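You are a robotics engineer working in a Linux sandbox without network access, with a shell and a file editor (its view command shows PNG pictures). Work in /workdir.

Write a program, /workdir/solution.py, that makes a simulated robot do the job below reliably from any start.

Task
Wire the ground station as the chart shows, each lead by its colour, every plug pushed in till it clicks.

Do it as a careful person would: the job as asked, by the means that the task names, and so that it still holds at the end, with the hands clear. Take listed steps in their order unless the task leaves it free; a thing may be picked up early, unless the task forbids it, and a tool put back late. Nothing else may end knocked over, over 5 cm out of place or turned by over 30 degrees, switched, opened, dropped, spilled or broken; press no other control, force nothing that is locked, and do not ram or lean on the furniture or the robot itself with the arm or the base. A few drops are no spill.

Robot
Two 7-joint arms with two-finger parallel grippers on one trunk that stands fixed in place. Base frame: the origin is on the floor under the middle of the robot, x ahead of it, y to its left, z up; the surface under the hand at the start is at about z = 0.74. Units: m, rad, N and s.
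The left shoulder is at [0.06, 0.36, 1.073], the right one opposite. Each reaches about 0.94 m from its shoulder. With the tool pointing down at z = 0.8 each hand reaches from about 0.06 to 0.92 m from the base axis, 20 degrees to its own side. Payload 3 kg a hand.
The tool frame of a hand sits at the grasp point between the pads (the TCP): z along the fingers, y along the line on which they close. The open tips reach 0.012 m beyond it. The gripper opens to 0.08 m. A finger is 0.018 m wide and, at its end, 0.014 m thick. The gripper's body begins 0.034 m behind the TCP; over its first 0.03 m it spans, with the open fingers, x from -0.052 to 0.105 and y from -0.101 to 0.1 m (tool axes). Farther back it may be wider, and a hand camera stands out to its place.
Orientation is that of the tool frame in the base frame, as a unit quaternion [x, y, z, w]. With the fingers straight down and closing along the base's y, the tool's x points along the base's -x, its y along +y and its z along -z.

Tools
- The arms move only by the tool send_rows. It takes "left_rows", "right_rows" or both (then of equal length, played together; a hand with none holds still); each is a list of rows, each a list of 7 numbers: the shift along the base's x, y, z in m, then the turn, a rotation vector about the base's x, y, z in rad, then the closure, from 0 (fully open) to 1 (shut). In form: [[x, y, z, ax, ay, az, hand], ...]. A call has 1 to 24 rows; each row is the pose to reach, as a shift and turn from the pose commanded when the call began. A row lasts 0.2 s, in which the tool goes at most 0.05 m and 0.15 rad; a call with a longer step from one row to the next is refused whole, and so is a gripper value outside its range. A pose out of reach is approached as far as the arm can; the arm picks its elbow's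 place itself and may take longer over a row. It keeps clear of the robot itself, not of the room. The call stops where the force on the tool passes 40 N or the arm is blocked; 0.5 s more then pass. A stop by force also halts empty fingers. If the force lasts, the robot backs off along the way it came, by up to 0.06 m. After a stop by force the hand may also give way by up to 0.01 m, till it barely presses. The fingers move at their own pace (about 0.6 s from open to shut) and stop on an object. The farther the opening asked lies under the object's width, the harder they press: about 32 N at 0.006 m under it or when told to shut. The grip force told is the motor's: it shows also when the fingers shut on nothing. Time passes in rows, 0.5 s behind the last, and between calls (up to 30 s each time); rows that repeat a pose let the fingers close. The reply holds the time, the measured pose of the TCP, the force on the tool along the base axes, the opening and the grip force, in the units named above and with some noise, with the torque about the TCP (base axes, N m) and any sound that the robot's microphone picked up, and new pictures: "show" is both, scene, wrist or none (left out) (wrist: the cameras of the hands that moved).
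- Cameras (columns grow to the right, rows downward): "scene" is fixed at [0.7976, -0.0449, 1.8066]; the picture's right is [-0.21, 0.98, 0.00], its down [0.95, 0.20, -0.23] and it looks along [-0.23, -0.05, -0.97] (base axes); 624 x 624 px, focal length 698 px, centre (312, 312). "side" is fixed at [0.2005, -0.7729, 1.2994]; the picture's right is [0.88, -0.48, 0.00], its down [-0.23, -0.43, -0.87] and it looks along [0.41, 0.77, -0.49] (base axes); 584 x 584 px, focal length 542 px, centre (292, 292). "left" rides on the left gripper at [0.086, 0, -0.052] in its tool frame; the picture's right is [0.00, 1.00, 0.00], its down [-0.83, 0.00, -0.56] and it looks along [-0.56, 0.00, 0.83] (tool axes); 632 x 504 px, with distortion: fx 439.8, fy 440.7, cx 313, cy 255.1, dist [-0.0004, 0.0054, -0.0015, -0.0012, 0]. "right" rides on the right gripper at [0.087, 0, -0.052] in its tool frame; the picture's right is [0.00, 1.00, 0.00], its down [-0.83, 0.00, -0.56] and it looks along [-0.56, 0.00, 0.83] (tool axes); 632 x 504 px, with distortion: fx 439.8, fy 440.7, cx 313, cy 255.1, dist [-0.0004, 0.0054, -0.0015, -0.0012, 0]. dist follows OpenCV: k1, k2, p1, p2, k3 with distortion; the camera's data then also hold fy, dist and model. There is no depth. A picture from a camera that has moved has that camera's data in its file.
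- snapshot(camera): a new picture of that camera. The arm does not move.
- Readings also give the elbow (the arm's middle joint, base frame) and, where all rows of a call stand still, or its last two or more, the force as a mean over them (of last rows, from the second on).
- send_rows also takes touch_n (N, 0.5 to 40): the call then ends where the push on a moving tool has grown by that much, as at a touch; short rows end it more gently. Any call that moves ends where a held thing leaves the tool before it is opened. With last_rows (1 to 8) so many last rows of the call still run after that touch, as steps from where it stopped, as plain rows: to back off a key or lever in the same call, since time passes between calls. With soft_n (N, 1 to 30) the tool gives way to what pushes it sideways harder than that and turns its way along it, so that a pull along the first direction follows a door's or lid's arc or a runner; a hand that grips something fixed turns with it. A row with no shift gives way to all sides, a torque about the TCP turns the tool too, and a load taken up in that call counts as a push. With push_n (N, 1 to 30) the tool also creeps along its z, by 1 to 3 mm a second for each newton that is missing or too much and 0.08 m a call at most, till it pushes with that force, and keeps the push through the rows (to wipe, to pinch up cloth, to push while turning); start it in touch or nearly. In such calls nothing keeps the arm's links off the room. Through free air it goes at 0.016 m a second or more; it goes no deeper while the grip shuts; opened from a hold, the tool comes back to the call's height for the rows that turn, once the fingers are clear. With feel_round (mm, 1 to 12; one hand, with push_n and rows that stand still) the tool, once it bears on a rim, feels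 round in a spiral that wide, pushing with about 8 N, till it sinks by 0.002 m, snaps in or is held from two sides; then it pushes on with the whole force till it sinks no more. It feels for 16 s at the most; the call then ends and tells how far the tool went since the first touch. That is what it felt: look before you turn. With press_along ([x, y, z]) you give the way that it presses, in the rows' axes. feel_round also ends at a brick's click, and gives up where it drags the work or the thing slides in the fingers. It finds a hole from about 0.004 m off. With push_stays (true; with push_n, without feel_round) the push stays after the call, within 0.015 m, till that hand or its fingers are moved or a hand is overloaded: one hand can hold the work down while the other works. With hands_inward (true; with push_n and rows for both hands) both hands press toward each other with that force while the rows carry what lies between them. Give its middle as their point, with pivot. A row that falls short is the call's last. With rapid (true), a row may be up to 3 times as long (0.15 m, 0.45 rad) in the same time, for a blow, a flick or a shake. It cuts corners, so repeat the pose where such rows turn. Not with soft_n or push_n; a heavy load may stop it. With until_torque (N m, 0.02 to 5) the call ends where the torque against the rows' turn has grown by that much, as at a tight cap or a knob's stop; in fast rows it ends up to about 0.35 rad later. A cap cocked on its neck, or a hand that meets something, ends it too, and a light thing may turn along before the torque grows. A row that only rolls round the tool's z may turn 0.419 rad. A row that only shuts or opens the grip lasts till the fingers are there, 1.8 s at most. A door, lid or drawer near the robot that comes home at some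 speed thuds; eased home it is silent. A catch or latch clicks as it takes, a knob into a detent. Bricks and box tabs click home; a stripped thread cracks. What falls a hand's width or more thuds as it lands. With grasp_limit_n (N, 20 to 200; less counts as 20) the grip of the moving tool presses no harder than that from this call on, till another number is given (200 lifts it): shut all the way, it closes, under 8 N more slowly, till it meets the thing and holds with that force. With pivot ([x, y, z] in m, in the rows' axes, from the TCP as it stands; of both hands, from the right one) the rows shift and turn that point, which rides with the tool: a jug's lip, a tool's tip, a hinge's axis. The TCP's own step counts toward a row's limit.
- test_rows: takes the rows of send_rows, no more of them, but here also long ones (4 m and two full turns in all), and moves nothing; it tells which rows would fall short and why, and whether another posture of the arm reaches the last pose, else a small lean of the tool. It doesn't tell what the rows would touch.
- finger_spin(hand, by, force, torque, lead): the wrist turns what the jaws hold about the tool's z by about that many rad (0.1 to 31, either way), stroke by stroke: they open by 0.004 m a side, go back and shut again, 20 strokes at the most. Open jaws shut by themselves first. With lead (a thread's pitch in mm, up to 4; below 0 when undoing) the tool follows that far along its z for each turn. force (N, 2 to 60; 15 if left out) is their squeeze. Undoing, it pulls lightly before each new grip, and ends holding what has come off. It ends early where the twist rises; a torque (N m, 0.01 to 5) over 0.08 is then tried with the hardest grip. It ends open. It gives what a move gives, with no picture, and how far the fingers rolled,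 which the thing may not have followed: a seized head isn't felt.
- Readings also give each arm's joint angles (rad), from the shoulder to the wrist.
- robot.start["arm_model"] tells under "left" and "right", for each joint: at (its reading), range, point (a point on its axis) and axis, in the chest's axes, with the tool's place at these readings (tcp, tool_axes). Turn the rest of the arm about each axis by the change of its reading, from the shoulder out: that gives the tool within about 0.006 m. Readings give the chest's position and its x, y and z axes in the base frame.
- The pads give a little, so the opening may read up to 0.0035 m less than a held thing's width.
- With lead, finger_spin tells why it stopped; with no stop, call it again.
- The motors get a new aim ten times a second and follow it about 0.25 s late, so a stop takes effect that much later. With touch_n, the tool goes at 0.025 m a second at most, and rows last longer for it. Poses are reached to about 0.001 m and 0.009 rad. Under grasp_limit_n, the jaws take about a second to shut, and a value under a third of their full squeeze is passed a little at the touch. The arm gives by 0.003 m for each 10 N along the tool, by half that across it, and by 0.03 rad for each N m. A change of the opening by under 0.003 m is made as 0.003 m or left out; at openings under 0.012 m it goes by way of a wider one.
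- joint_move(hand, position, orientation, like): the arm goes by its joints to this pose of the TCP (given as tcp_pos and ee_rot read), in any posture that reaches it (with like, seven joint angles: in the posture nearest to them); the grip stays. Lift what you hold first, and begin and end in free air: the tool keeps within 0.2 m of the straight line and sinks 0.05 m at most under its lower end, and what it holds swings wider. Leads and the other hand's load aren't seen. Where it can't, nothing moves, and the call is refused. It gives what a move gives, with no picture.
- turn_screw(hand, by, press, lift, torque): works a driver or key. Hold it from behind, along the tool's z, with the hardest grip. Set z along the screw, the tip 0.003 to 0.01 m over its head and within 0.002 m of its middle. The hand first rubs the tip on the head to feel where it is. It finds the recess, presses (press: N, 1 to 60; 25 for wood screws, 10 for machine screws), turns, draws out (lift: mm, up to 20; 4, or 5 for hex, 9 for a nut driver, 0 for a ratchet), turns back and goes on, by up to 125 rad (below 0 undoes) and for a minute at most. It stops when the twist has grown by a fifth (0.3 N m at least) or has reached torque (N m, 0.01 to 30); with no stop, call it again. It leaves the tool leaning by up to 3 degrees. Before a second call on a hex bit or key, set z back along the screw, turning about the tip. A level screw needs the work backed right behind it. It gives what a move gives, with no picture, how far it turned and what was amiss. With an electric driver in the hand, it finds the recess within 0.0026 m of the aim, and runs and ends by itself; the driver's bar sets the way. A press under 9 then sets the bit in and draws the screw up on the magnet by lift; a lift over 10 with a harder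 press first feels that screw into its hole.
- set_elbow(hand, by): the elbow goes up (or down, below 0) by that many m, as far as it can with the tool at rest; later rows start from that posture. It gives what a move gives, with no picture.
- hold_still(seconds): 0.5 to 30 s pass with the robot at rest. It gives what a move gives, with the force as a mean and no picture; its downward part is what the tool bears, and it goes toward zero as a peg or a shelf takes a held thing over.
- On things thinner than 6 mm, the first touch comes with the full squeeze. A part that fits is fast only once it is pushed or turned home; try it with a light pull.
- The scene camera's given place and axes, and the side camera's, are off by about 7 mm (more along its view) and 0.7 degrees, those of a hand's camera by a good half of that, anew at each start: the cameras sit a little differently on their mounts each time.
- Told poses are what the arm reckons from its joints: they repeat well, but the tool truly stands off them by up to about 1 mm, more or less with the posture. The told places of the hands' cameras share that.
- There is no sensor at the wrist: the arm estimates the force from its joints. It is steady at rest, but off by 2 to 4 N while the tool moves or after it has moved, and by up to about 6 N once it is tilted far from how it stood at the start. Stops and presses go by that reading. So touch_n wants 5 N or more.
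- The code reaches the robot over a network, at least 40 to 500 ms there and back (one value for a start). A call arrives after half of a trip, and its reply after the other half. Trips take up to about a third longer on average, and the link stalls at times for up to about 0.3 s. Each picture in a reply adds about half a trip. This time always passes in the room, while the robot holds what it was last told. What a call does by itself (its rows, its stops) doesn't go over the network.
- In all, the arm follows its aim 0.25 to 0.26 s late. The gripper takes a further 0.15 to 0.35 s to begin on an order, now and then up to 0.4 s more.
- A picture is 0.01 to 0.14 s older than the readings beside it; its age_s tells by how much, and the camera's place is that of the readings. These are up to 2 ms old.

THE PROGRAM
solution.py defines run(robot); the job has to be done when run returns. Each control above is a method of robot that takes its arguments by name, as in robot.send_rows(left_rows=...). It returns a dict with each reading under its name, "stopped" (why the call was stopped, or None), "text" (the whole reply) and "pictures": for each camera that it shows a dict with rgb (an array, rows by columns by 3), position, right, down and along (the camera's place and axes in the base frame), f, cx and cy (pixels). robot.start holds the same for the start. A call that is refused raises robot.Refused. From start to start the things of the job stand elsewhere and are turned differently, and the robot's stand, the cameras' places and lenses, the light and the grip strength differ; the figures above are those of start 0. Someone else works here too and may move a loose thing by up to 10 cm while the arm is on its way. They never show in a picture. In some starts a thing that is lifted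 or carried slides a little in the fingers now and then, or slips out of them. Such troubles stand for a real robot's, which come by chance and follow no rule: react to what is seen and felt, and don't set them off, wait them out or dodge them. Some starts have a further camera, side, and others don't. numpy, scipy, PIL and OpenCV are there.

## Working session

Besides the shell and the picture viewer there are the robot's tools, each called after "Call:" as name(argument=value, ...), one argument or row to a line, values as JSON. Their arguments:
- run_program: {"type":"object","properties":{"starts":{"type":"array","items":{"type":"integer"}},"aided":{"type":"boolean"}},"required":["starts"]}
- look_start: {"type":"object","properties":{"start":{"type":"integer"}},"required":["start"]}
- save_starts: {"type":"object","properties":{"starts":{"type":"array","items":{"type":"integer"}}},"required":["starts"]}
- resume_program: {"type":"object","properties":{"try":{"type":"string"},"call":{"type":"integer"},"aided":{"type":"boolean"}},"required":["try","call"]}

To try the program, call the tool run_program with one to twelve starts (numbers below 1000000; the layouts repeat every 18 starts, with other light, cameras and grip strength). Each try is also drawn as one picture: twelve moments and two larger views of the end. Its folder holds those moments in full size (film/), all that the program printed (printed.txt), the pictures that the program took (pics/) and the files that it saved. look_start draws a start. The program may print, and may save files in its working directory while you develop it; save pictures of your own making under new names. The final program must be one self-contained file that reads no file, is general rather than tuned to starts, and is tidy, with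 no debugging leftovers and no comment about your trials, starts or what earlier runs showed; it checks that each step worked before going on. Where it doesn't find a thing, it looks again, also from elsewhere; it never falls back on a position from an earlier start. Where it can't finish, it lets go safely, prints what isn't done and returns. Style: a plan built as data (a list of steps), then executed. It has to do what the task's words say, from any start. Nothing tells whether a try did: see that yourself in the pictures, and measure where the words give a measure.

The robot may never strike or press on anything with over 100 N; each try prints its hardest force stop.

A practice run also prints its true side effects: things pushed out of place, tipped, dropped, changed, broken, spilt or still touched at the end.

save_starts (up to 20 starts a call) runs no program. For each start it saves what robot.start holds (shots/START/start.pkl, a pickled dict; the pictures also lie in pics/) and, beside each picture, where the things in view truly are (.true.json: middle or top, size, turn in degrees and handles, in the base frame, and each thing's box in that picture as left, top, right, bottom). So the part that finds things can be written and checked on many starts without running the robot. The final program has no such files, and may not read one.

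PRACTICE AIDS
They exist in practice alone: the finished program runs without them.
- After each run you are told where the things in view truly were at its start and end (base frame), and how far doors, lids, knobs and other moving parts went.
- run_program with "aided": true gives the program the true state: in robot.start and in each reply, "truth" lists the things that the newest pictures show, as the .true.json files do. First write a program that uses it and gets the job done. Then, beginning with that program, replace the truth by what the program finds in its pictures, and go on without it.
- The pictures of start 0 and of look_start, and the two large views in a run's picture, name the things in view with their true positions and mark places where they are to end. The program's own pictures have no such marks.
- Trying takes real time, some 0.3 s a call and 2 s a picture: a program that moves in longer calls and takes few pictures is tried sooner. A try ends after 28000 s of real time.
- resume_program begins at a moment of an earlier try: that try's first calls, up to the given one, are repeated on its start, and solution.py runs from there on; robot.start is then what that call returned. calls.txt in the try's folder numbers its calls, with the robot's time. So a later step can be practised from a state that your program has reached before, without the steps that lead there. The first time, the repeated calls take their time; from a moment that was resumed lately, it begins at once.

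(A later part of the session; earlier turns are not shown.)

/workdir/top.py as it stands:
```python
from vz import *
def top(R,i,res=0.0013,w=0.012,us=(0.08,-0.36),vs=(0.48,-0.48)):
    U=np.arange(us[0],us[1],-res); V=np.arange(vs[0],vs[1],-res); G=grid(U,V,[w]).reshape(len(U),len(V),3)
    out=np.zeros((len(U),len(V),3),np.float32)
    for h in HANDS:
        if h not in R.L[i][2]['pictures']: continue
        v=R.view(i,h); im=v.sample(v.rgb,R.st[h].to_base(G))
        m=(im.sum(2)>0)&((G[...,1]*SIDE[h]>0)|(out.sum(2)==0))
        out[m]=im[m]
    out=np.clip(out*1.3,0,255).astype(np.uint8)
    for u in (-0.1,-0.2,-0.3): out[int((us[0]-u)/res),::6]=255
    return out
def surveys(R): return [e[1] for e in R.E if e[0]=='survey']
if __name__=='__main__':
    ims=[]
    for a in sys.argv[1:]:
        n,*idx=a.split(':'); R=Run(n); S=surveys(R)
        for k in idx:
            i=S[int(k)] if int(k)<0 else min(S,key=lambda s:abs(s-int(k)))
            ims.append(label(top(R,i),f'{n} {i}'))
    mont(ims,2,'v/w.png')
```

View /workdir/v/w.png

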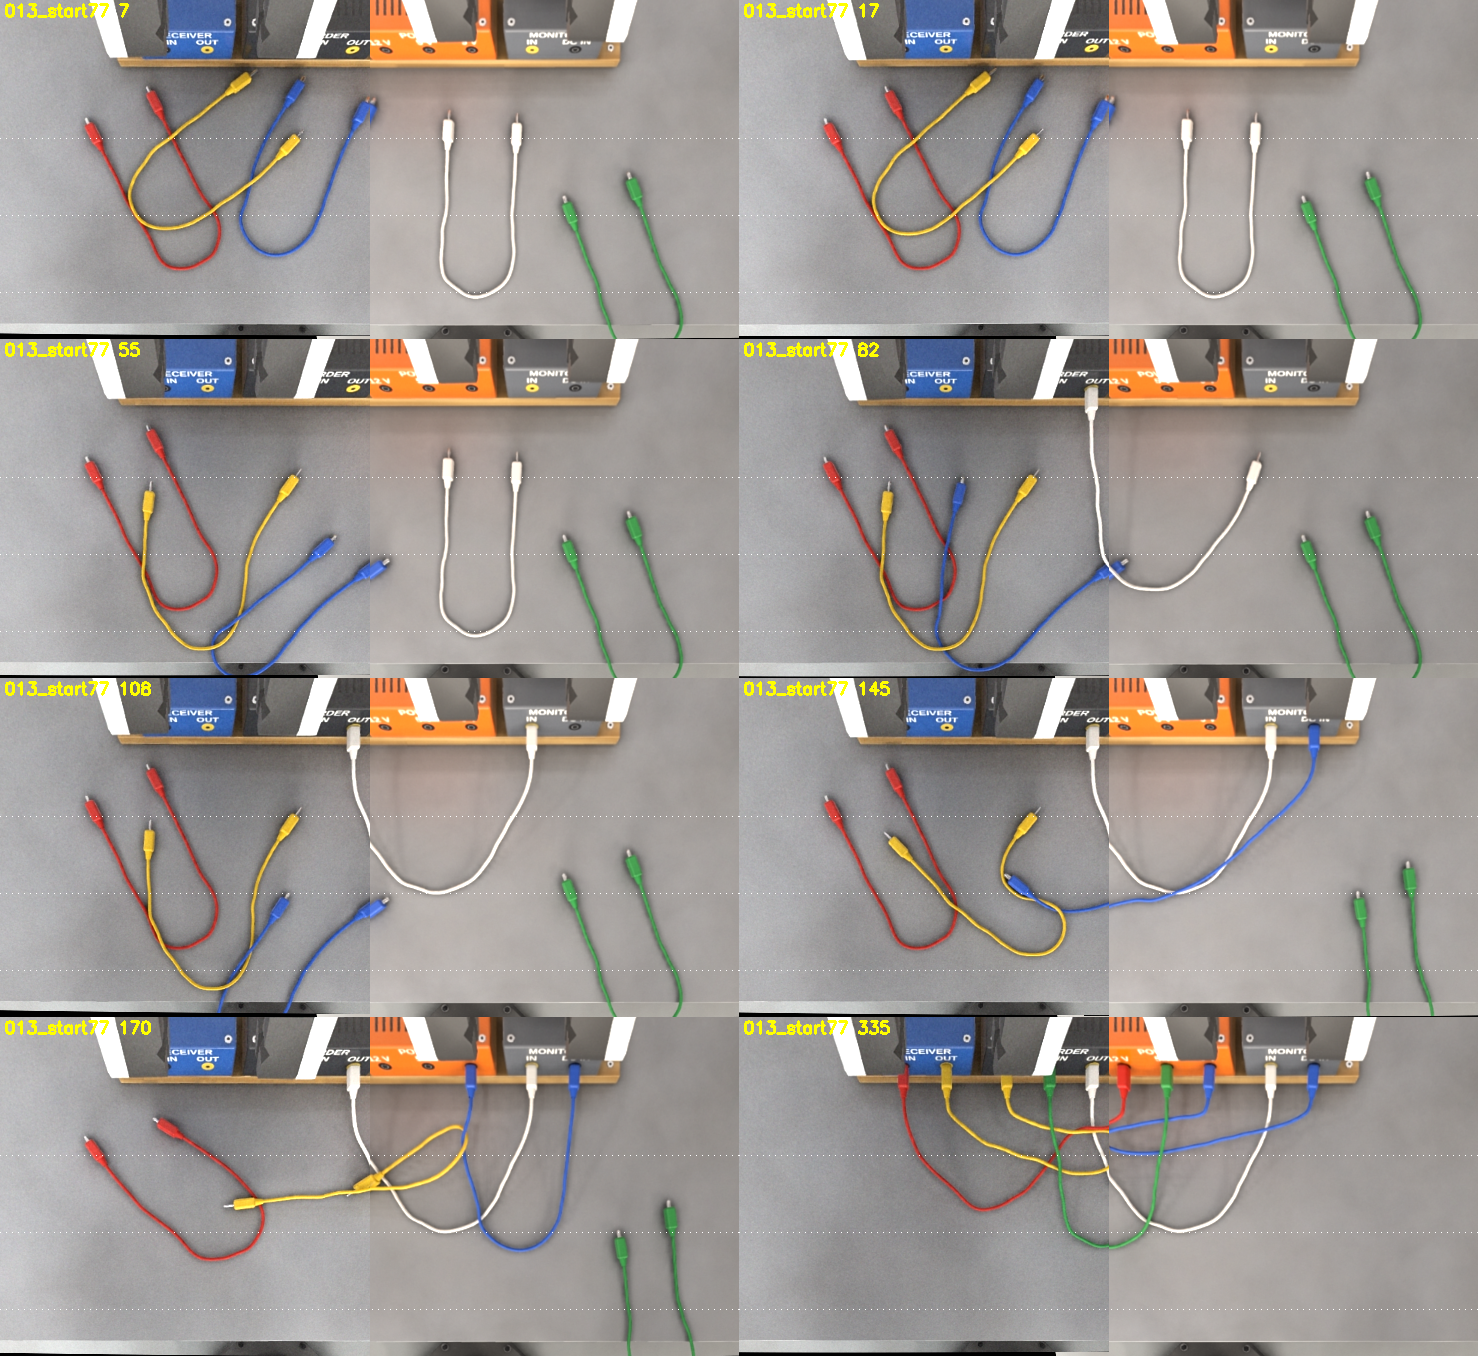

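```bash
cd /workdir && grep PLAN runs/013_start77/trace.txt | cut -c1-150 | head -8; grep PLAN runs/013_start74/trace.txt | cut -c1-150 | head -9;  python3 top.py 013_start74:30:58:70:96:130:143:153:185
```

```text
[7 16.1] PLAN y>r y>b | d1y 1y 2y d7b d6g d3g 9b 7b 4w 8w 3g 6g d0r d5r 5r 0r i
[30 89.7] PLAN y>r y>b | d9b d7b 2y 1y 4w 8w d6g d3g 9b 7b 3g 6g d0r d5r 5r 0r i
[55 159.7] PLAN y>r y>b b>y | d7b 2y 1y 4w 8w d6g d3g 9b 7b 3g 6g d0r d5r 5r 0r i
[68 196.0] PLAN y>r y>b b>r | 4w 8w d7b d6g d3g 9b 7b 2y 1y 3g 6g d0r d5r 5r 0r i
[95 269.7] PLAN y>r y>b b>r | d7b d6g d3g 9b 7b 2y 1y 3g 6g d0r d5r 5r 0r i
[107 309.3] PLAN y>r y>b b>y | d6g d3g 9b 7b 2y 1y 3g 6g d0r d5r 5r 0r i
[130 377.1] PLAN y>r y>b b>y | 9b 7b 2y 1y 3g 6g d0r d5r 5r 0r i
[169 523.3] PLAN y>r | d2y d5r 1y 2y 0r 5r 3g 6g i
[7 18.2] PLAN y>b w>g cover3 | d7b d0r d5r 1y 2y d4w d8w u3g d6g d3g 9b 7b 4w 8w u3g 3g 6g 5r 0r i
[20 54.9] PLAN y>b w>g cover3 | d0r d5r 1y 2y d9b d4w d8w u3g d6g d3g 9b 7b 4w 8w u3g 3g 6g 5r 0r i
[45 123.5] PLAN y>b w>g cover3 | 1y 2y d9b d4w d8w u3g d6g d3g 9b 7b 4w 8w u3g 3g 6g 5r 0r i
[95 297.5] PLAN w>g cover3 | d9b d4w d8w u3g d6g d3g 9b 7b 4w 8w u3g 3g 6g 5r 0r i
[107 334.2] PLAN w>g cover3 | d4w d8w u3g d6g d3g 9b 7b 4w 8w u3g 3g 6g 5r 0r i
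[130 410.2] PLAN w>g cover3 | u3g d6g d3g 9b 7b 4w 8w u3g 3g 6g 5r 0r i
[143 456.7] PLAN w>g cover3 | u3g d6g d3g 9b 7b 4w 8w u3g 3g 6g 5r 0r i
[153 488.3] PLAN w>g cover3 | d6g d3g 9b 7b 4w 8w 3g 6g 5r 0r i
[185 580.9] PLAN w>g cover3 | d7b d9b 4w 8w 3g 6g 9b 7b 5r 0r i
```

View /workdir/v/w.png

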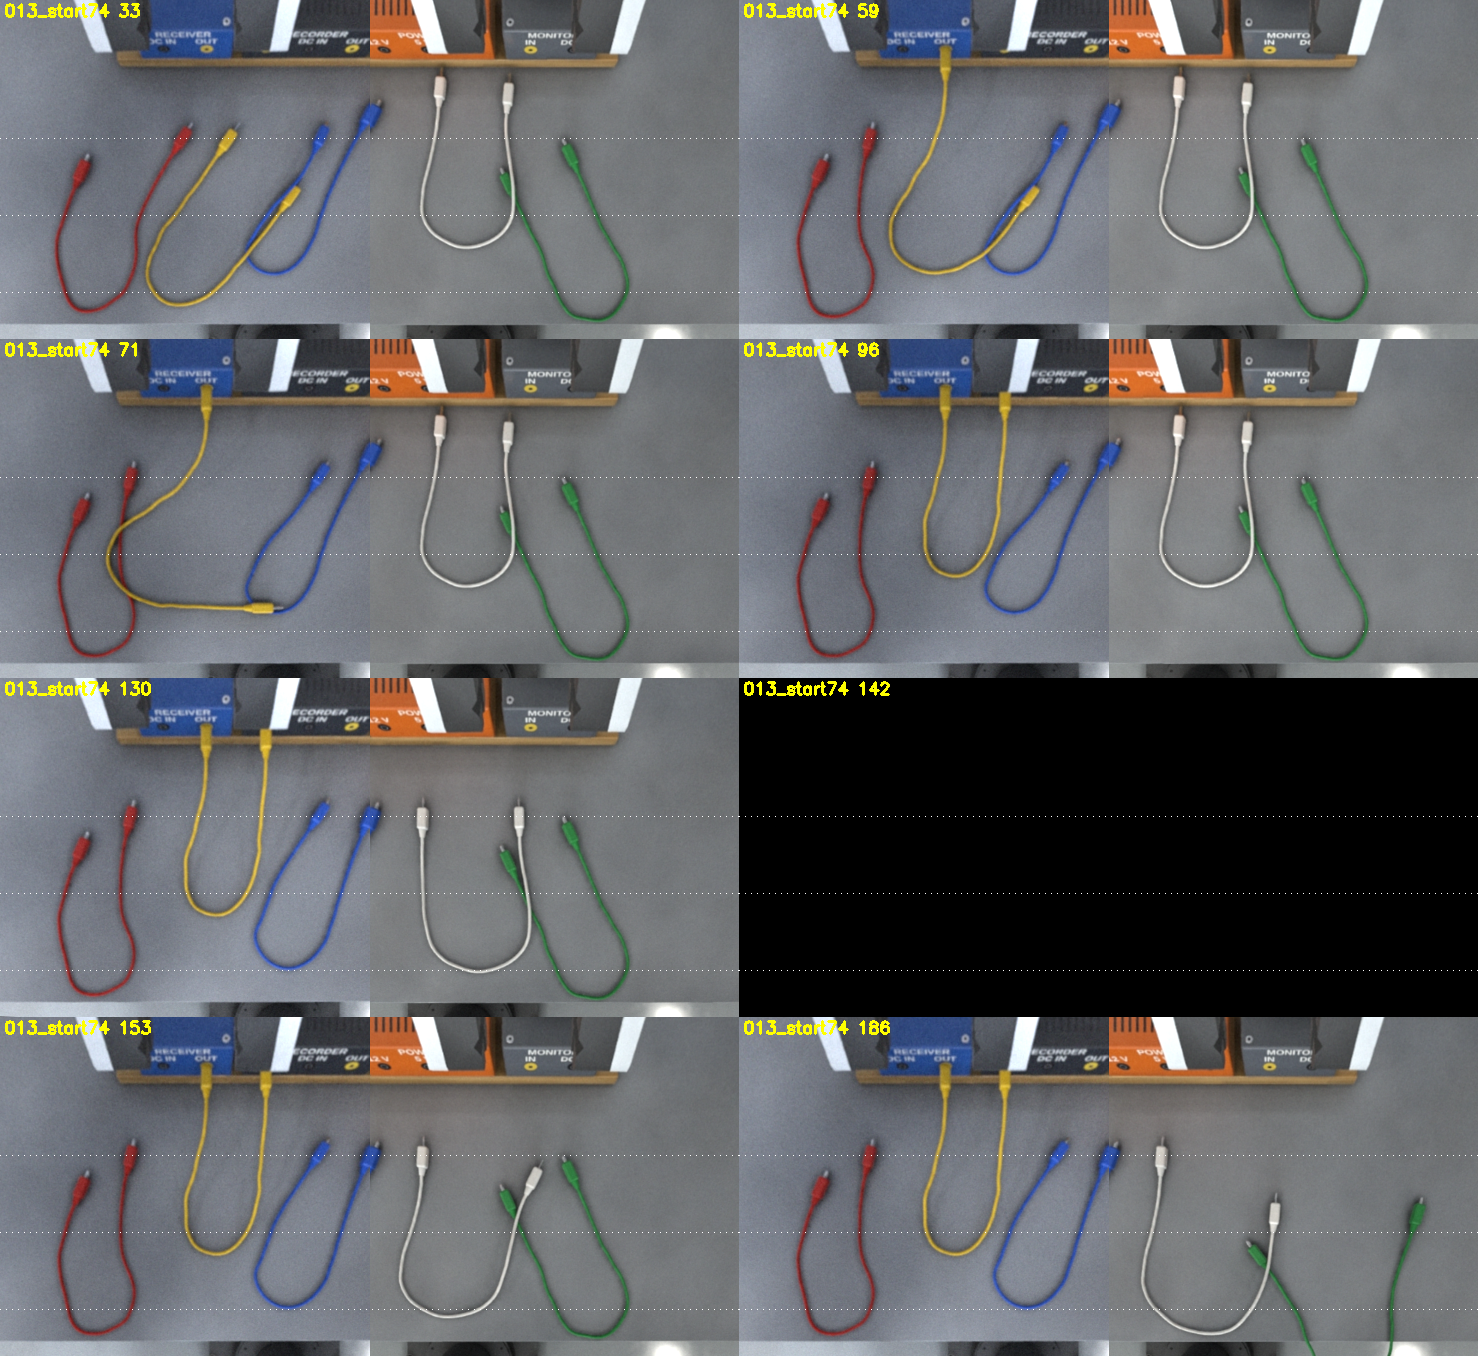

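```bash
cd /workdir && ls src && wc -l src/*.py && cat build.sh && cat ed.py
```

```text
a_base.py
b_view.py
c_station.py
d_chart.py
dev.py
e_leads.py
exp_survey.py
f_raised.py
g_grips.py
h_order.py
m_arms.py
p_job.py
z_main.py
  109 src/a_base.py
  107 src/b_view.py
  159 src/c_station.py
   67 src/d_chart.py
   81 src/dev.py
  240 src/e_leads.py
   16 src/exp_survey.py
   67 src/f_raised.py
  128 src/g_grips.py
  247 src/h_order.py
  117 src/m_arms.py
  446 src/p_job.py
   52 src/z_main.py
 1836 total
#!/bin/bash
# usage: build.sh [dev|final] [main file]
cd /workdir
cat src/[a-y]_*.py ${2:-src/z_main.py} > core.py
if [ "$1" = final ]; then cp core.py solution.py; else cat core.py src/dev.py > solution.py; fi
python3 -c "import ast;ast.parse(open('/workdir/solution.py').read())"
def sub(path, old, new):
    path='/workdir/src/'+path if not path.startswith('/') else path
    s=open(path).read()
    assert s.count(old)==1, (path, s.count(old), old)
    open(path,'w').write(s.replace(old,new))
def between(path, a, b, new):
    path='/workdir/src/'+path
    s=open(path).read()
    i=s.index(a); j=s.index(b,i) if b else len(s)
    open(path,'w').write(s[:i]+new+s[j:])
```

```bash
cd /workdir && cat src/a_base.py src/b_view.py src/c_station.py src/d_chart.py
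```

```text
"""Wire the ground station as its chart shows.

The hand cameras are calibrated on the fingers and the sockets, the chart is
read, and a list of steps is made from it. Each plug is then found, pulled clear
if it is hemmed in, taken from above, measured in the fingers and pushed home.

Units are m, rad, N and s. A hand pose is (x, y, z, yaw, pitch): at yaw and
pitch 0 the fingers point down, and a pitch above 0 swings them forward.
Station coordinates run into the units (u), to the left (v) and up from the
table (w), from the middle of the row of sockets.
"""
import functools
import itertools
from collections import Counter, namedtuple
from dataclasses import dataclass

import cv2
import numpy as np
from scipy.optimize import least_squares, minimize
from scipy.spatial import cKDTree, distance_matrix
from scipy.spatial.transform import Rotation

HANDS = ("left", "right")
SIDE = {"left": 1.0, "right": -1.0}
TABLE_Z = 0.74
OPEN = 0.08
UP = np.array([0.0, 0.0, 1.0])
deg = np.radians

# The station: each unit with its colour, its ends in v and its sockets, from left to right.
Unit = namedtuple("Unit", "name colour left right sockets")
Socket = namedtuple("Socket", "name v kind")
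UNITS = (
    Unit("RECEIVER", "blue", 0.2915, 0.1780, (("DC IN", 0.2625, "barrel"), ("OUT", 0.2105, "jack"))),
    Unit("RECORDER", "dark", 0.1655, 0.0075,
         (("IN", 0.1385, "jack"), ("DC IN", 0.0865, "barrel"), ("OUT", 0.0345, "jack"))),
    Unit("POWER", "orange", -0.0040, -0.1665,
         (("12 V", -0.0335, "barrel"), ("5 V", -0.0855, "barrel"), ("9 V", -0.1375, "barrel"))),
    Unit("MONITOR", "dark", -0.1795, -0.2935, (("IN", -0.2105, "jack"), ("DC IN", -0.2625, "barrel"))),
)
SOCKETS = tuple(Socket(f"{unit.name} {name}", v, kind) for unit in UNITS for name, v, kind in unit.sockets)
SOCKET_HEIGHT = 0.042
UNIT_HEIGHT, UNIT_DEPTH = 0.078, 0.080
BOARD_HEIGHT = 0.020
# The part of the table where leads may lie, as (lowest, highest) corners in u and v.
TABLE = np.array([[-0.340, -0.590], [0.120, 0.590]])
# What stands in a hand's way, as (lowest, highest) corners: the board, the units, the aerials and the screen.
STATION_BOXES = np.array([[[-0.002, -0.323, 0.0], [0.120, 0.323, BOARD_HEIGHT]],
                          [[0.0, -0.294, 0.0], [UNIT_DEPTH, 0.292, UNIT_HEIGHT]],
                          [[0.044, 0.188, 0.0], [0.078, 0.282, 0.152]],
                          [[0.052, -0.294, 0.0], [0.085, -0.179, 0.155]]])

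# The leads' colours, each with its hue and the span around it in degrees; white is told by its brightness.
HUES = {"red": (358, 14), "yellow": (48, 11), "green": (132, 40), "blue": (226, 26)}
COLOURS = (*HUES, "white")
# A plug, from the middle of its square body: pin ahead, boot and cable behind.
PLUG_HALF_LENGTH, PLUG_HALF_WIDTH, BOOT_END = 0.014, 0.006, -0.024
PIN_LENGTH = {"barrel": 0.010, "jack": 0.014}
CABLE_RADIUS = 0.0019


class Trouble(Exception):
    """Something that a step needs can't be found or done."""


def heading(yaw):
    return np.array([np.cos(yaw), np.sin(yaw), 0.0])


def wrap(angle):
    return (angle + np.pi) % (2 * np.pi) - np.pi


def tool_axes(yaw, pitch):
    """The tool frame's axes, as columns in the base frame."""
    return Rotation.from_euler("ZY", [yaw, np.pi - pitch]).as_matrix()


def grid(*axes):
    """All points with these coordinates, as rows."""
    return np.stack(np.meshgrid(*axes, indexing="ij"), -1).reshape(-1, len(axes))


def box_skin(low, high, spacing=0.006):
    """Points all over a box's surface."""
    points = grid(*[np.linspace(a, b, int(np.ceil((b - a) / spacing)) + 1) for a, b in zip(low, high)])
    return points[(np.isclose(points, low) | np.isclose(points, high)).any(axis=1)]


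@dataclass
class Frame:
    """A level frame: its origin in the base frame and its turn about the vertical."""
    origin: np.ndarray
    yaw: float

    @property
    def axes(self):
        c, s = np.cos(self.yaw), np.sin(self.yaw)
        return np.array([[c, -s, 0.0], [s, c, 0.0], [0.0, 0.0, 1.0]])

    def to_base(self, points):
        return np.asarray(points) @ self.axes.T + self.origin

    def to_local(self, points):
        return (np.asarray(points) - self.origin) @ self.axes

    def pose(self, u, v, w, yaw=0.0, pitch=0.0):
        return np.array([*self.to_base([u, v, w]), self.yaw + yaw, pitch])


# ---------------------------------------------------------------- pictures

class View:
    """A hand camera's picture. `mount` is the camera's error: a turn and a shift in its own axes."""

    def __init__(self, reply, hand, mount):
        picture = reply["pictures"][hand]
        self.hand = hand
        self.rgb = np.asarray(picture["rgb"])[..., :3]
        self.focal = np.array([picture["f"], picture.get("fy", picture["f"])])
        self.centre = np.array([picture["cx"], picture["cy"]]) - 0.5
        self.dist = np.asarray(picture.get("dist", np.zeros(5)), float)
        told = np.column_stack([picture[name] for name in ("right", "down", "along")])
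        self.told_axes = Rotation.from_matrix(told).as_matrix()
        self.told_position = np.asarray(picture["position"], float)
        self.tcp = np.asarray(reply[f"{hand}_tcp_pos"], float)
        self.tool = Rotation.from_quat(reply[f"{hand}_ee_rot"]).as_matrix()
        self.opening = reply[f"{hand}_width"]
        self.set_mount(mount)

    def set_mount(self, mount):
        self.axes = self.told_axes @ Rotation.from_rotvec(mount[:3]).as_matrix()
        self.position = self.told_position + self.told_axes @ mount[3:]

    def from_tool(self, points):
        return np.asarray(points) @ self.tool.T + self.tcp

    def project(self, points):
        local = (np.asarray(points) - self.position) @ self.axes
        x, y = np.moveaxis(np.clip(local[..., :2] / np.maximum(local[..., 2:], 1e-3), -3, 3), -1, 0)
        k1, k2, p1, p2, k3 = self.dist
        r2 = np.minimum(x * x + y * y, 1.5)
        gain = 1 + r2 * (k1 + r2 * (k2 + r2 * k3))
        return np.stack([x * gain + 2 * p1 * x * y + p2 * (r2 + 2 * x * x),
                         y * gain + 2 * p2 * x * y + p1 * (r2 + 2 * y * y)], -1) * self.focal + self.centre

    def rays(self, pixels):
        flat = (np.asarray(pixels) - self.centre) / self.focal
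        return np.concatenate([flat, np.ones_like(flat[..., :1])], -1) @ self.axes.T

    def on_level(self, pixels, z):
        """Where the rays through these pixels come down to the height z."""
        rays = self.rays(pixels)
        return self.position + rays * (z - self.position[2]) / np.minimum(rays[..., 2:], -0.02)

    def sample(self, image, points, outside=0):
        return read(image, self.project(points), outside)

    def cover(self, solids, margin=0):
        """The pixels that these convex solids, given by points on their surfaces, would take up."""
        mask = np.zeros(self.rgb.shape[:2], np.uint8)
        for points in solids:
            rays = points - self.position
            ahead = points[rays @ self.axes[:, 2] > 0.35 * np.linalg.norm(rays, axis=1)]
            if len(ahead):
                cv2.fillConvexPoly(mask, cv2.convexHull(np.round(self.project(ahead)).astype(np.int32)), 1)
        return cv2.dilate(mask, np.ones((2 * margin + 1,) * 2, np.uint8)) > 0

    def fingers(self, margin=4):
        """The pixels that the fingers hide."""
        half = self.opening / 2
        solids = []
        for side in (1, -1):
            tip = grid([-0.009, 0.009], side * (half + np.array([0.0, 0.0135])), [-0.0065, 0.011])
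            neck = grid([-0.0095, 0.0095], side * (half + np.array([0.0075, 0.018])), [-0.005])
            root = grid([-0.011, 0.012], side * (half + np.array([0.020, 0.037])), [-0.026])
            solids += [self.from_tool(tip), self.from_tool(np.vstack([neck, root]))]
        return self.cover(solids, margin)

    def station(self, frame):
        """The pixels that the station hides."""
        return self.cover([frame.to_base(box_skin(*box, 0.015)) for box in STATION_BOXES], margin=1)

    def balanced(self):
        """The picture, smoothed and with its greys made neutral, in the range 0 to 1."""
        image = cv2.GaussianBlur(self.rgb.astype(np.float32) / 255, (0, 0), 0.7)
        pixels = image[::4, ::4].reshape(-1, 3)
        pale = pixels[np.ptp(pixels, axis=1) < 0.35 * pixels.max(axis=1)]
        grey = np.median(pale / (pale.mean(axis=1, keepdims=True) + 1e-6), axis=0) if len(pale) else 1.0
        return (image / grey).astype(np.float32)


def read(image, pixels, outside=0):
    """The image's values at these pixel positions, interpolated."""
    pixels = np.asarray(pixels, np.float32)
    count = pixels.size // 2
    padded = np.resize(pixels, (-(-count // 512), 512, 2))
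    values = cv2.remap(np.asarray(image, np.float32), padded, None, cv2.INTER_LINEAR,
                       borderMode=cv2.BORDER_CONSTANT, borderValue=(outside,) * 4)
    return values.reshape(-1, *image.shape[2:])[:count].reshape(pixels.shape[:-1] + image.shape[2:])


def hue_mask(hsv, hue, span, saturation):
    return (np.abs((hsv[..., 0] - hue + 180) % 360 - 180) < span) & (hsv[..., 1] > saturation)


def paint_masks(view):
    """The pixels that have the colours of the blue and the orange unit."""
    hsv = cv2.cvtColor(view.balanced(), cv2.COLOR_RGB2HSV)
    return {"blue": hue_mask(hsv, 220, 22, 0.35), "orange": hue_mask(hsv, 22, 11, 0.55)}


def peak_offset(before, at, after):
    """Where the parabola through three evenly spaced values peaks, from the middle one."""
    return 0.5 * (before - after) / np.minimum(before - 2 * at + after, -1e-9)


# ---------------------------------------------------------------- station and calibration

def unit_points(unit):
    """Points on a unit's top and front, and points just beside it, in station coordinates."""
    across = np.linspace(unit.right + 0.004, unit.left - 0.004, 12)
    deep = np.linspace(0.004, UNIT_DEPTH - 0.004, 7)
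    inside = np.vstack([grid(deep, across, [UNIT_HEIGHT]), grid([0.0], across, [0.024, 0.032, 0.052])])
    outside = np.vstack([grid([UNIT_DEPTH + 0.005], across, [UNIT_HEIGHT]),
                         grid([0.0], across, [BOARD_HEIGHT - 0.007]),
                         grid(deep, [unit.right - 0.007, unit.left + 0.007], [UNIT_HEIGHT])])
    return inside, outside


def find_station(views):
    """The station's frame to within about a centimetre, from its coloured units, or None."""
    painted = [unit for unit in UNITS if unit.colour != "dark"]
    masks = [paint_masks(view) for view in views]
    evidence = []
    for view, mask in zip(views, masks):
        hidden = view.fingers(margin=25)
        for unit in painted:
            image = cv2.GaussianBlur(np.where(hidden, 0, 2.0 * mask[unit.colour] - 1).astype(np.float32), (0, 0), 2)
            evidence.append((view, image, *unit_points(unit)))

    def score(guess):
        frame = Frame(np.array([guess[0], guess[1], TABLE_Z]), guess[2])
        return sum(view.sample(image, frame.to_base(inside)).mean()
                   - 0.5 * view.sample(image, frame.to_base(outside)).mean()
                   - 0.5 * np.abs(view.sample(image, frame.to_base(outside))).mean()
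                   for view, image, inside, outside in evidence)

    guesses = []
    for view, mask in zip(views, masks):
        for unit in painted:
            _, _, stats, centres = cv2.connectedComponentsWithStats(mask[unit.colour].astype(np.uint8))
            for centre in centres[1:][stats[1:, cv2.CC_STAT_AREA] > 1500]:
                spot = view.on_level(centre, TABLE_Z + UNIT_HEIGHT)
                for yaw in deg([-30, -15, 0, 15, 30]):
                    origin = Frame(spot, yaw).to_base([-0.025, -(unit.left + unit.right) / 2, 0])
                    guesses.append(np.array([origin[0], origin[1], yaw]))
    if not guesses:
        return None
    moves = np.vstack([np.zeros(3), np.diag([1, 1, 3.0]), -np.diag([1, 1, 3.0])])
    climbed = []
    for guess in sorted(guesses, key=score)[-4:]:
        for step in (0.02, 0.01, 0.005, 0.0025):
            for _ in range(12):
                better = max(guess + step * moves, key=score)
                if np.array_equal(better, guess):
                    break
                guess = better
        climbed.append(guess)
    best = max(climbed, key=score)
    return Frame(np.array([best[0], best[1], TABLE_Z]), best[2]) if score(best) > 0.8 else None


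def ring_template(kind, offsets):
    """A socket's look, as weights over these offsets from its middle, and the colour mix it shows in."""
    radius = np.hypot(*np.meshgrid(offsets, offsets))
    if kind == "jack":
        shape = np.clip(0.5 + np.minimum(radius - 0.0029, 0.0075 - radius) / 0.0008, 0, 1)
        return shape, radius < 0.0100, np.array([0.5, 0.5, -1.0])
    return np.exp(-0.5 * ((radius - 0.0037) / 0.0006) ** 2), radius < 0.0066, np.array([0.2, 0.4, 0.4])


def spot_socket(view, station, socket, reach):
    """The pixel at which an empty socket shows, within `reach` of where it is expected, or None."""
    step, half = 0.0003, 34
    count = half + int(reach / step)
    offsets = np.arange(-count, count + 1) * step
    face = station.to_base(grid([0.0], socket.v + offsets, SOCKET_HEIGHT + offsets)).reshape(len(offsets), -1, 3)
    shape, support, mix = ring_template(socket.kind, np.arange(-half, half + 1) * step)
    patch = view.sample(view.rgb @ mix, face)
    match = np.nan_to_num(cv2.matchTemplate(patch, shape.astype(np.float32), cv2.TM_CCOEFF_NORMED,
                                            mask=support.astype(np.float32)), nan=0, posinf=0, neginf=0)
    i, j = np.unravel_index(match.argmax(), match.shape)
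    if match[i, j] < 0.75 or min(i, j) == 0 or max(i, j) == len(match) - 1:
        return None
    if view.sample(view.fingers(margin=6), face[i:i + 2 * half, j:j + 2 * half], outside=1).any():
        return None
    return view.project(station.to_base([
        0.0, socket.v + offsets[i + half] + step * peak_offset(*match[i - 1:i + 2, j]),
        SOCKET_HEIGHT + offsets[j + half] + step * peak_offset(*match[i, j - 1:j + 2])]))


# The two straight borders between a finger's black pad and its white back, in tool axes
# and outward from the pad's face.
PAD_BORDERS = np.array([[[0.0088, 0.0092, -0.0035], [0.0088, 0.0092, 0.0085]],
                        [[0.0075, 0.0078, -0.0058], [-0.0065, 0.0078, -0.0058]]])


def pad_borders(view):
    """The ends of the fingers' four borders in the picture, as they are expected."""
    ends = [(PAD_BORDERS + [0, view.opening / 2, 0]) * [1, side, 1] for side in (1, -1)]
    return view.project(view.from_tool(np.concatenate(ends)))


def outward_normals(ends):
    along = ends[:, 1] - ends[:, 0]
    normals = np.column_stack([along[:, 1], -along[:, 0]]) / np.linalg.norm(along, axis=1)[:, None]
    return normals * (np.sign(normals[:, 0]) * [1, 1, -1, -1])[:, None]


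def spot_pad_borders(view):
    """Points on the fingers' four borders as the picture shows them, NaN where it doesn't; None if too few do."""
    image = np.log(cv2.GaussianBlur(view.rgb.mean(axis=2).astype(np.float32), (0, 0), 0.8) + 20)
    ends = pad_borders(view)
    normals = outward_normals(ends)[:, None]
    points = ends[:, :1] + np.linspace(0, 1, 12)[:, None] * (ends[:, 1:] - ends[:, :1])
    shifts = grid(*[np.arange(-60, 61, 1.5)] * 2)[:, None, None]
    for finger in (slice(0, 2), slice(2, 4)):
        moved = points[finger] + shifts
        rise = read(image, moved + 2.5 * normals[finger], np.nan) - read(image, moved - 2.5 * normals[finger], np.nan)
        points[finger] += shifts[np.nansum(np.minimum(rise, 0.9), axis=(1, 2)).argmax()]
    steps = np.arange(-5, 5.1, 0.5)
    profile = np.exp(read(image, points[:, :, None] + steps[:, None] * normals[:, :, None], np.nan))
    rise = profile[..., 2:] - profile[..., :-2]
    weight = np.maximum(rise - 0.4 * rise.max(axis=2, keepdims=True), 1e-6)
    points += ((weight @ steps[1:-1]) / weight.sum(axis=2))[..., None] * normals
    clear = profile[..., -1] > 1.35 * profile[..., 0]
    return np.where(clear[..., None], points, np.nan) if clear[::2].sum(axis=1).min() >= 9 else None


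def border_misses(view, points):
    ends = pad_borders(view)
    return np.nan_to_num(((points - ends[:, :1]) * outward_normals(ends)[:, None]).sum(axis=2).ravel())


def calibrate(views, station):
    """Fit one camera's mount, and the station as that arm reckons it, to its pictures of sockets and fingers."""
    borders = [(view, points) for view in views if (points := spot_pad_borders(view)) is not None]
    centres = np.array([[0.0, socket.v, SOCKET_HEIGHT] for socket in SOCKETS])
    prior = np.array([0, 0, 0, 0, 0, 0, *station.origin, station.yaw])
    spread = np.array([0.008, 0.008, 0.008, 0.005, 0.005, 0.005, 0.02, 0.02, 0.0008, 0.03])

    def apply(change):
        values = prior + spread * change
        for view in views:
            view.set_mount(values[:6])
        return values[:6], Frame(values[6:9], values[9])

    def misses(change, sightings):
        _, frame = apply(change)
        return np.concatenate([change] + [0.7 * border_misses(view, points) for view, points in borders]
                              + [1.2 * (view.project(frame.to_base(centres[i])) - pixel)
                                 for view, i, pixel in sightings])

    change, sightings = np.zeros(len(prior)), []
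    for reach in (0.016, 0.004, 0.002, None):
        change = least_squares(misses, change, loss="soft_l1", args=(sightings,)).x
        mount, frame = apply(change)
        if reach:
            sightings = [(view, i, pixel) for view in views for i, socket in enumerate(SOCKETS)
                         if (pixel := spot_socket(view, frame, socket, reach)) is not None]
    good = [i for view, i, pixel in sightings
            if np.linalg.norm(view.project(frame.to_base(centres[i])) - pixel) < 3]
    return (mount, frame) if len(good) >= 10 and len(set(good)) >= 5 and len(borders) >= 2 else None


# ---------------------------------------------------------------- chart

def chart_blocks(view, station, hsv):
    """The chart's unit blocks that show whole, each as its colour and its corners (lower two first, left first)."""
    paper = cv2.dilate(hsv[..., 2], np.ones((61, 61), np.uint8))
    ink = (hsv[..., 2] < 0.74 * paper) | (hsv[..., 1] > 0.35)
    _, labels, stats, _ = cv2.connectedComponentsWithStats((~ink).astype(np.uint8), connectivity=4)
    ink |= (stats[:, cv2.CC_STAT_AREA] < 350)[labels]
    hidden = view.fingers() | view.station(station)
    hidden[[0, -1]] = hidden[:, [0, -1]] = True
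    solid = cv2.morphologyEx((ink & ~hidden).astype(np.uint8), cv2.MORPH_OPEN, np.ones((15, 15), np.uint8))
    near_hidden = cv2.dilate(hidden.astype(np.uint8), np.ones((5, 5), np.uint8))
    for contour in cv2.findContours(solid, cv2.RETR_EXTERNAL, cv2.CHAIN_APPROX_NONE)[0]:
        if not 1500 < cv2.contourArea(contour) < 25000 or read(near_hidden, contour[:, 0]).any():
            continue
        box = cv2.boxPoints(cv2.minAreaRect(contour))
        # The hand cameras' pictures stand on their heads: columns grow to the left, rows upward.
        corners = box[(box @ np.array([[1, -1], [-1, -1], [1, 1], [-1, 1]]).T).argmax(axis=0)]
        weights = grid(*[np.linspace(0.05, 0.95, 12)] * 2)
        hue, saturation, _ = np.median(read(hsv, np.round(block_points(corners, weights))), axis=0)
        yield "dark" if saturation < 0.4 else "blue" if 190 < hue < 250 else "orange", corners


def block_points(corners, places):
    """Pixels for places given as shares of a block's width and height, from its lower left corner."""
    x, y = places[..., :1], places[..., 1:]
    return (corners[0] * (1 - x) + corners[1] * x) * (1 - y) + (corners[2] * (1 - x) + corners[3] * x) * y


def wires_below(image, corners, count):
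    """The colours of `count` evenly spaced wires that leave a block at its foot, or None."""
    colours = []
    for port in range(count):
        places = grid((port + np.linspace(0.05, 0.95, 46)) / count, np.linspace(-0.24, -0.10, 6)).reshape(46, 6, 2)
        strip = read(image, block_points(corners, places)).mean(axis=1)
        hsv = cv2.cvtColor(strip[None], cv2.COLOR_RGB2HSV)[0]
        shade = strip.mean(axis=1) / np.median(strip.mean(axis=1))
        marked = np.flatnonzero((shade < 0.88) | (hsv[:, 1] > 0.35))
        if len(marked) < 2 or marked[0] < 8 or marked[-1] > 37 or marked[-1] - marked[0] < 4:
            return None
        counts = {colour: hue_mask(hsv, hue, span + 8, 0.35).sum() for colour, (hue, span) in HUES.items()}
        colour = max(counts, key=counts.get)
        if counts[colour] < 3:
            colour = "white"
            if shade[marked[0]:marked[-1]].max() < 0.9:
                return None
        colours.append(colour)
    return tuple(colours)


def read_chart(views, station):
    """The lead colour that the chart gives each socket, or None if it can't be read in full."""
    readings = {unit: [] for unit in UNITS}
    for view in views:
        image = view.balanced()
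        for colour, corners in chart_blocks(view, station, cv2.cvtColor(image, cv2.COLOR_RGB2HSV)):
            for unit in UNITS:
                if unit.colour == colour and (wires := wires_below(image, corners, len(unit.sockets))):
                    readings[unit].append(wires)
    if not all(readings.values()):
        return None
    colours = [colour for found in readings.values() for colour in max(found, key=found.count)]
    wiring = dict(zip(SOCKETS, colours))
    kinds = [[socket.kind for socket in SOCKETS if wiring[socket] == colour] for colour in set(colours)]
    return wiring if all(len(pair) == 2 and pair[0] == pair[1] for pair in kinds) else None
```

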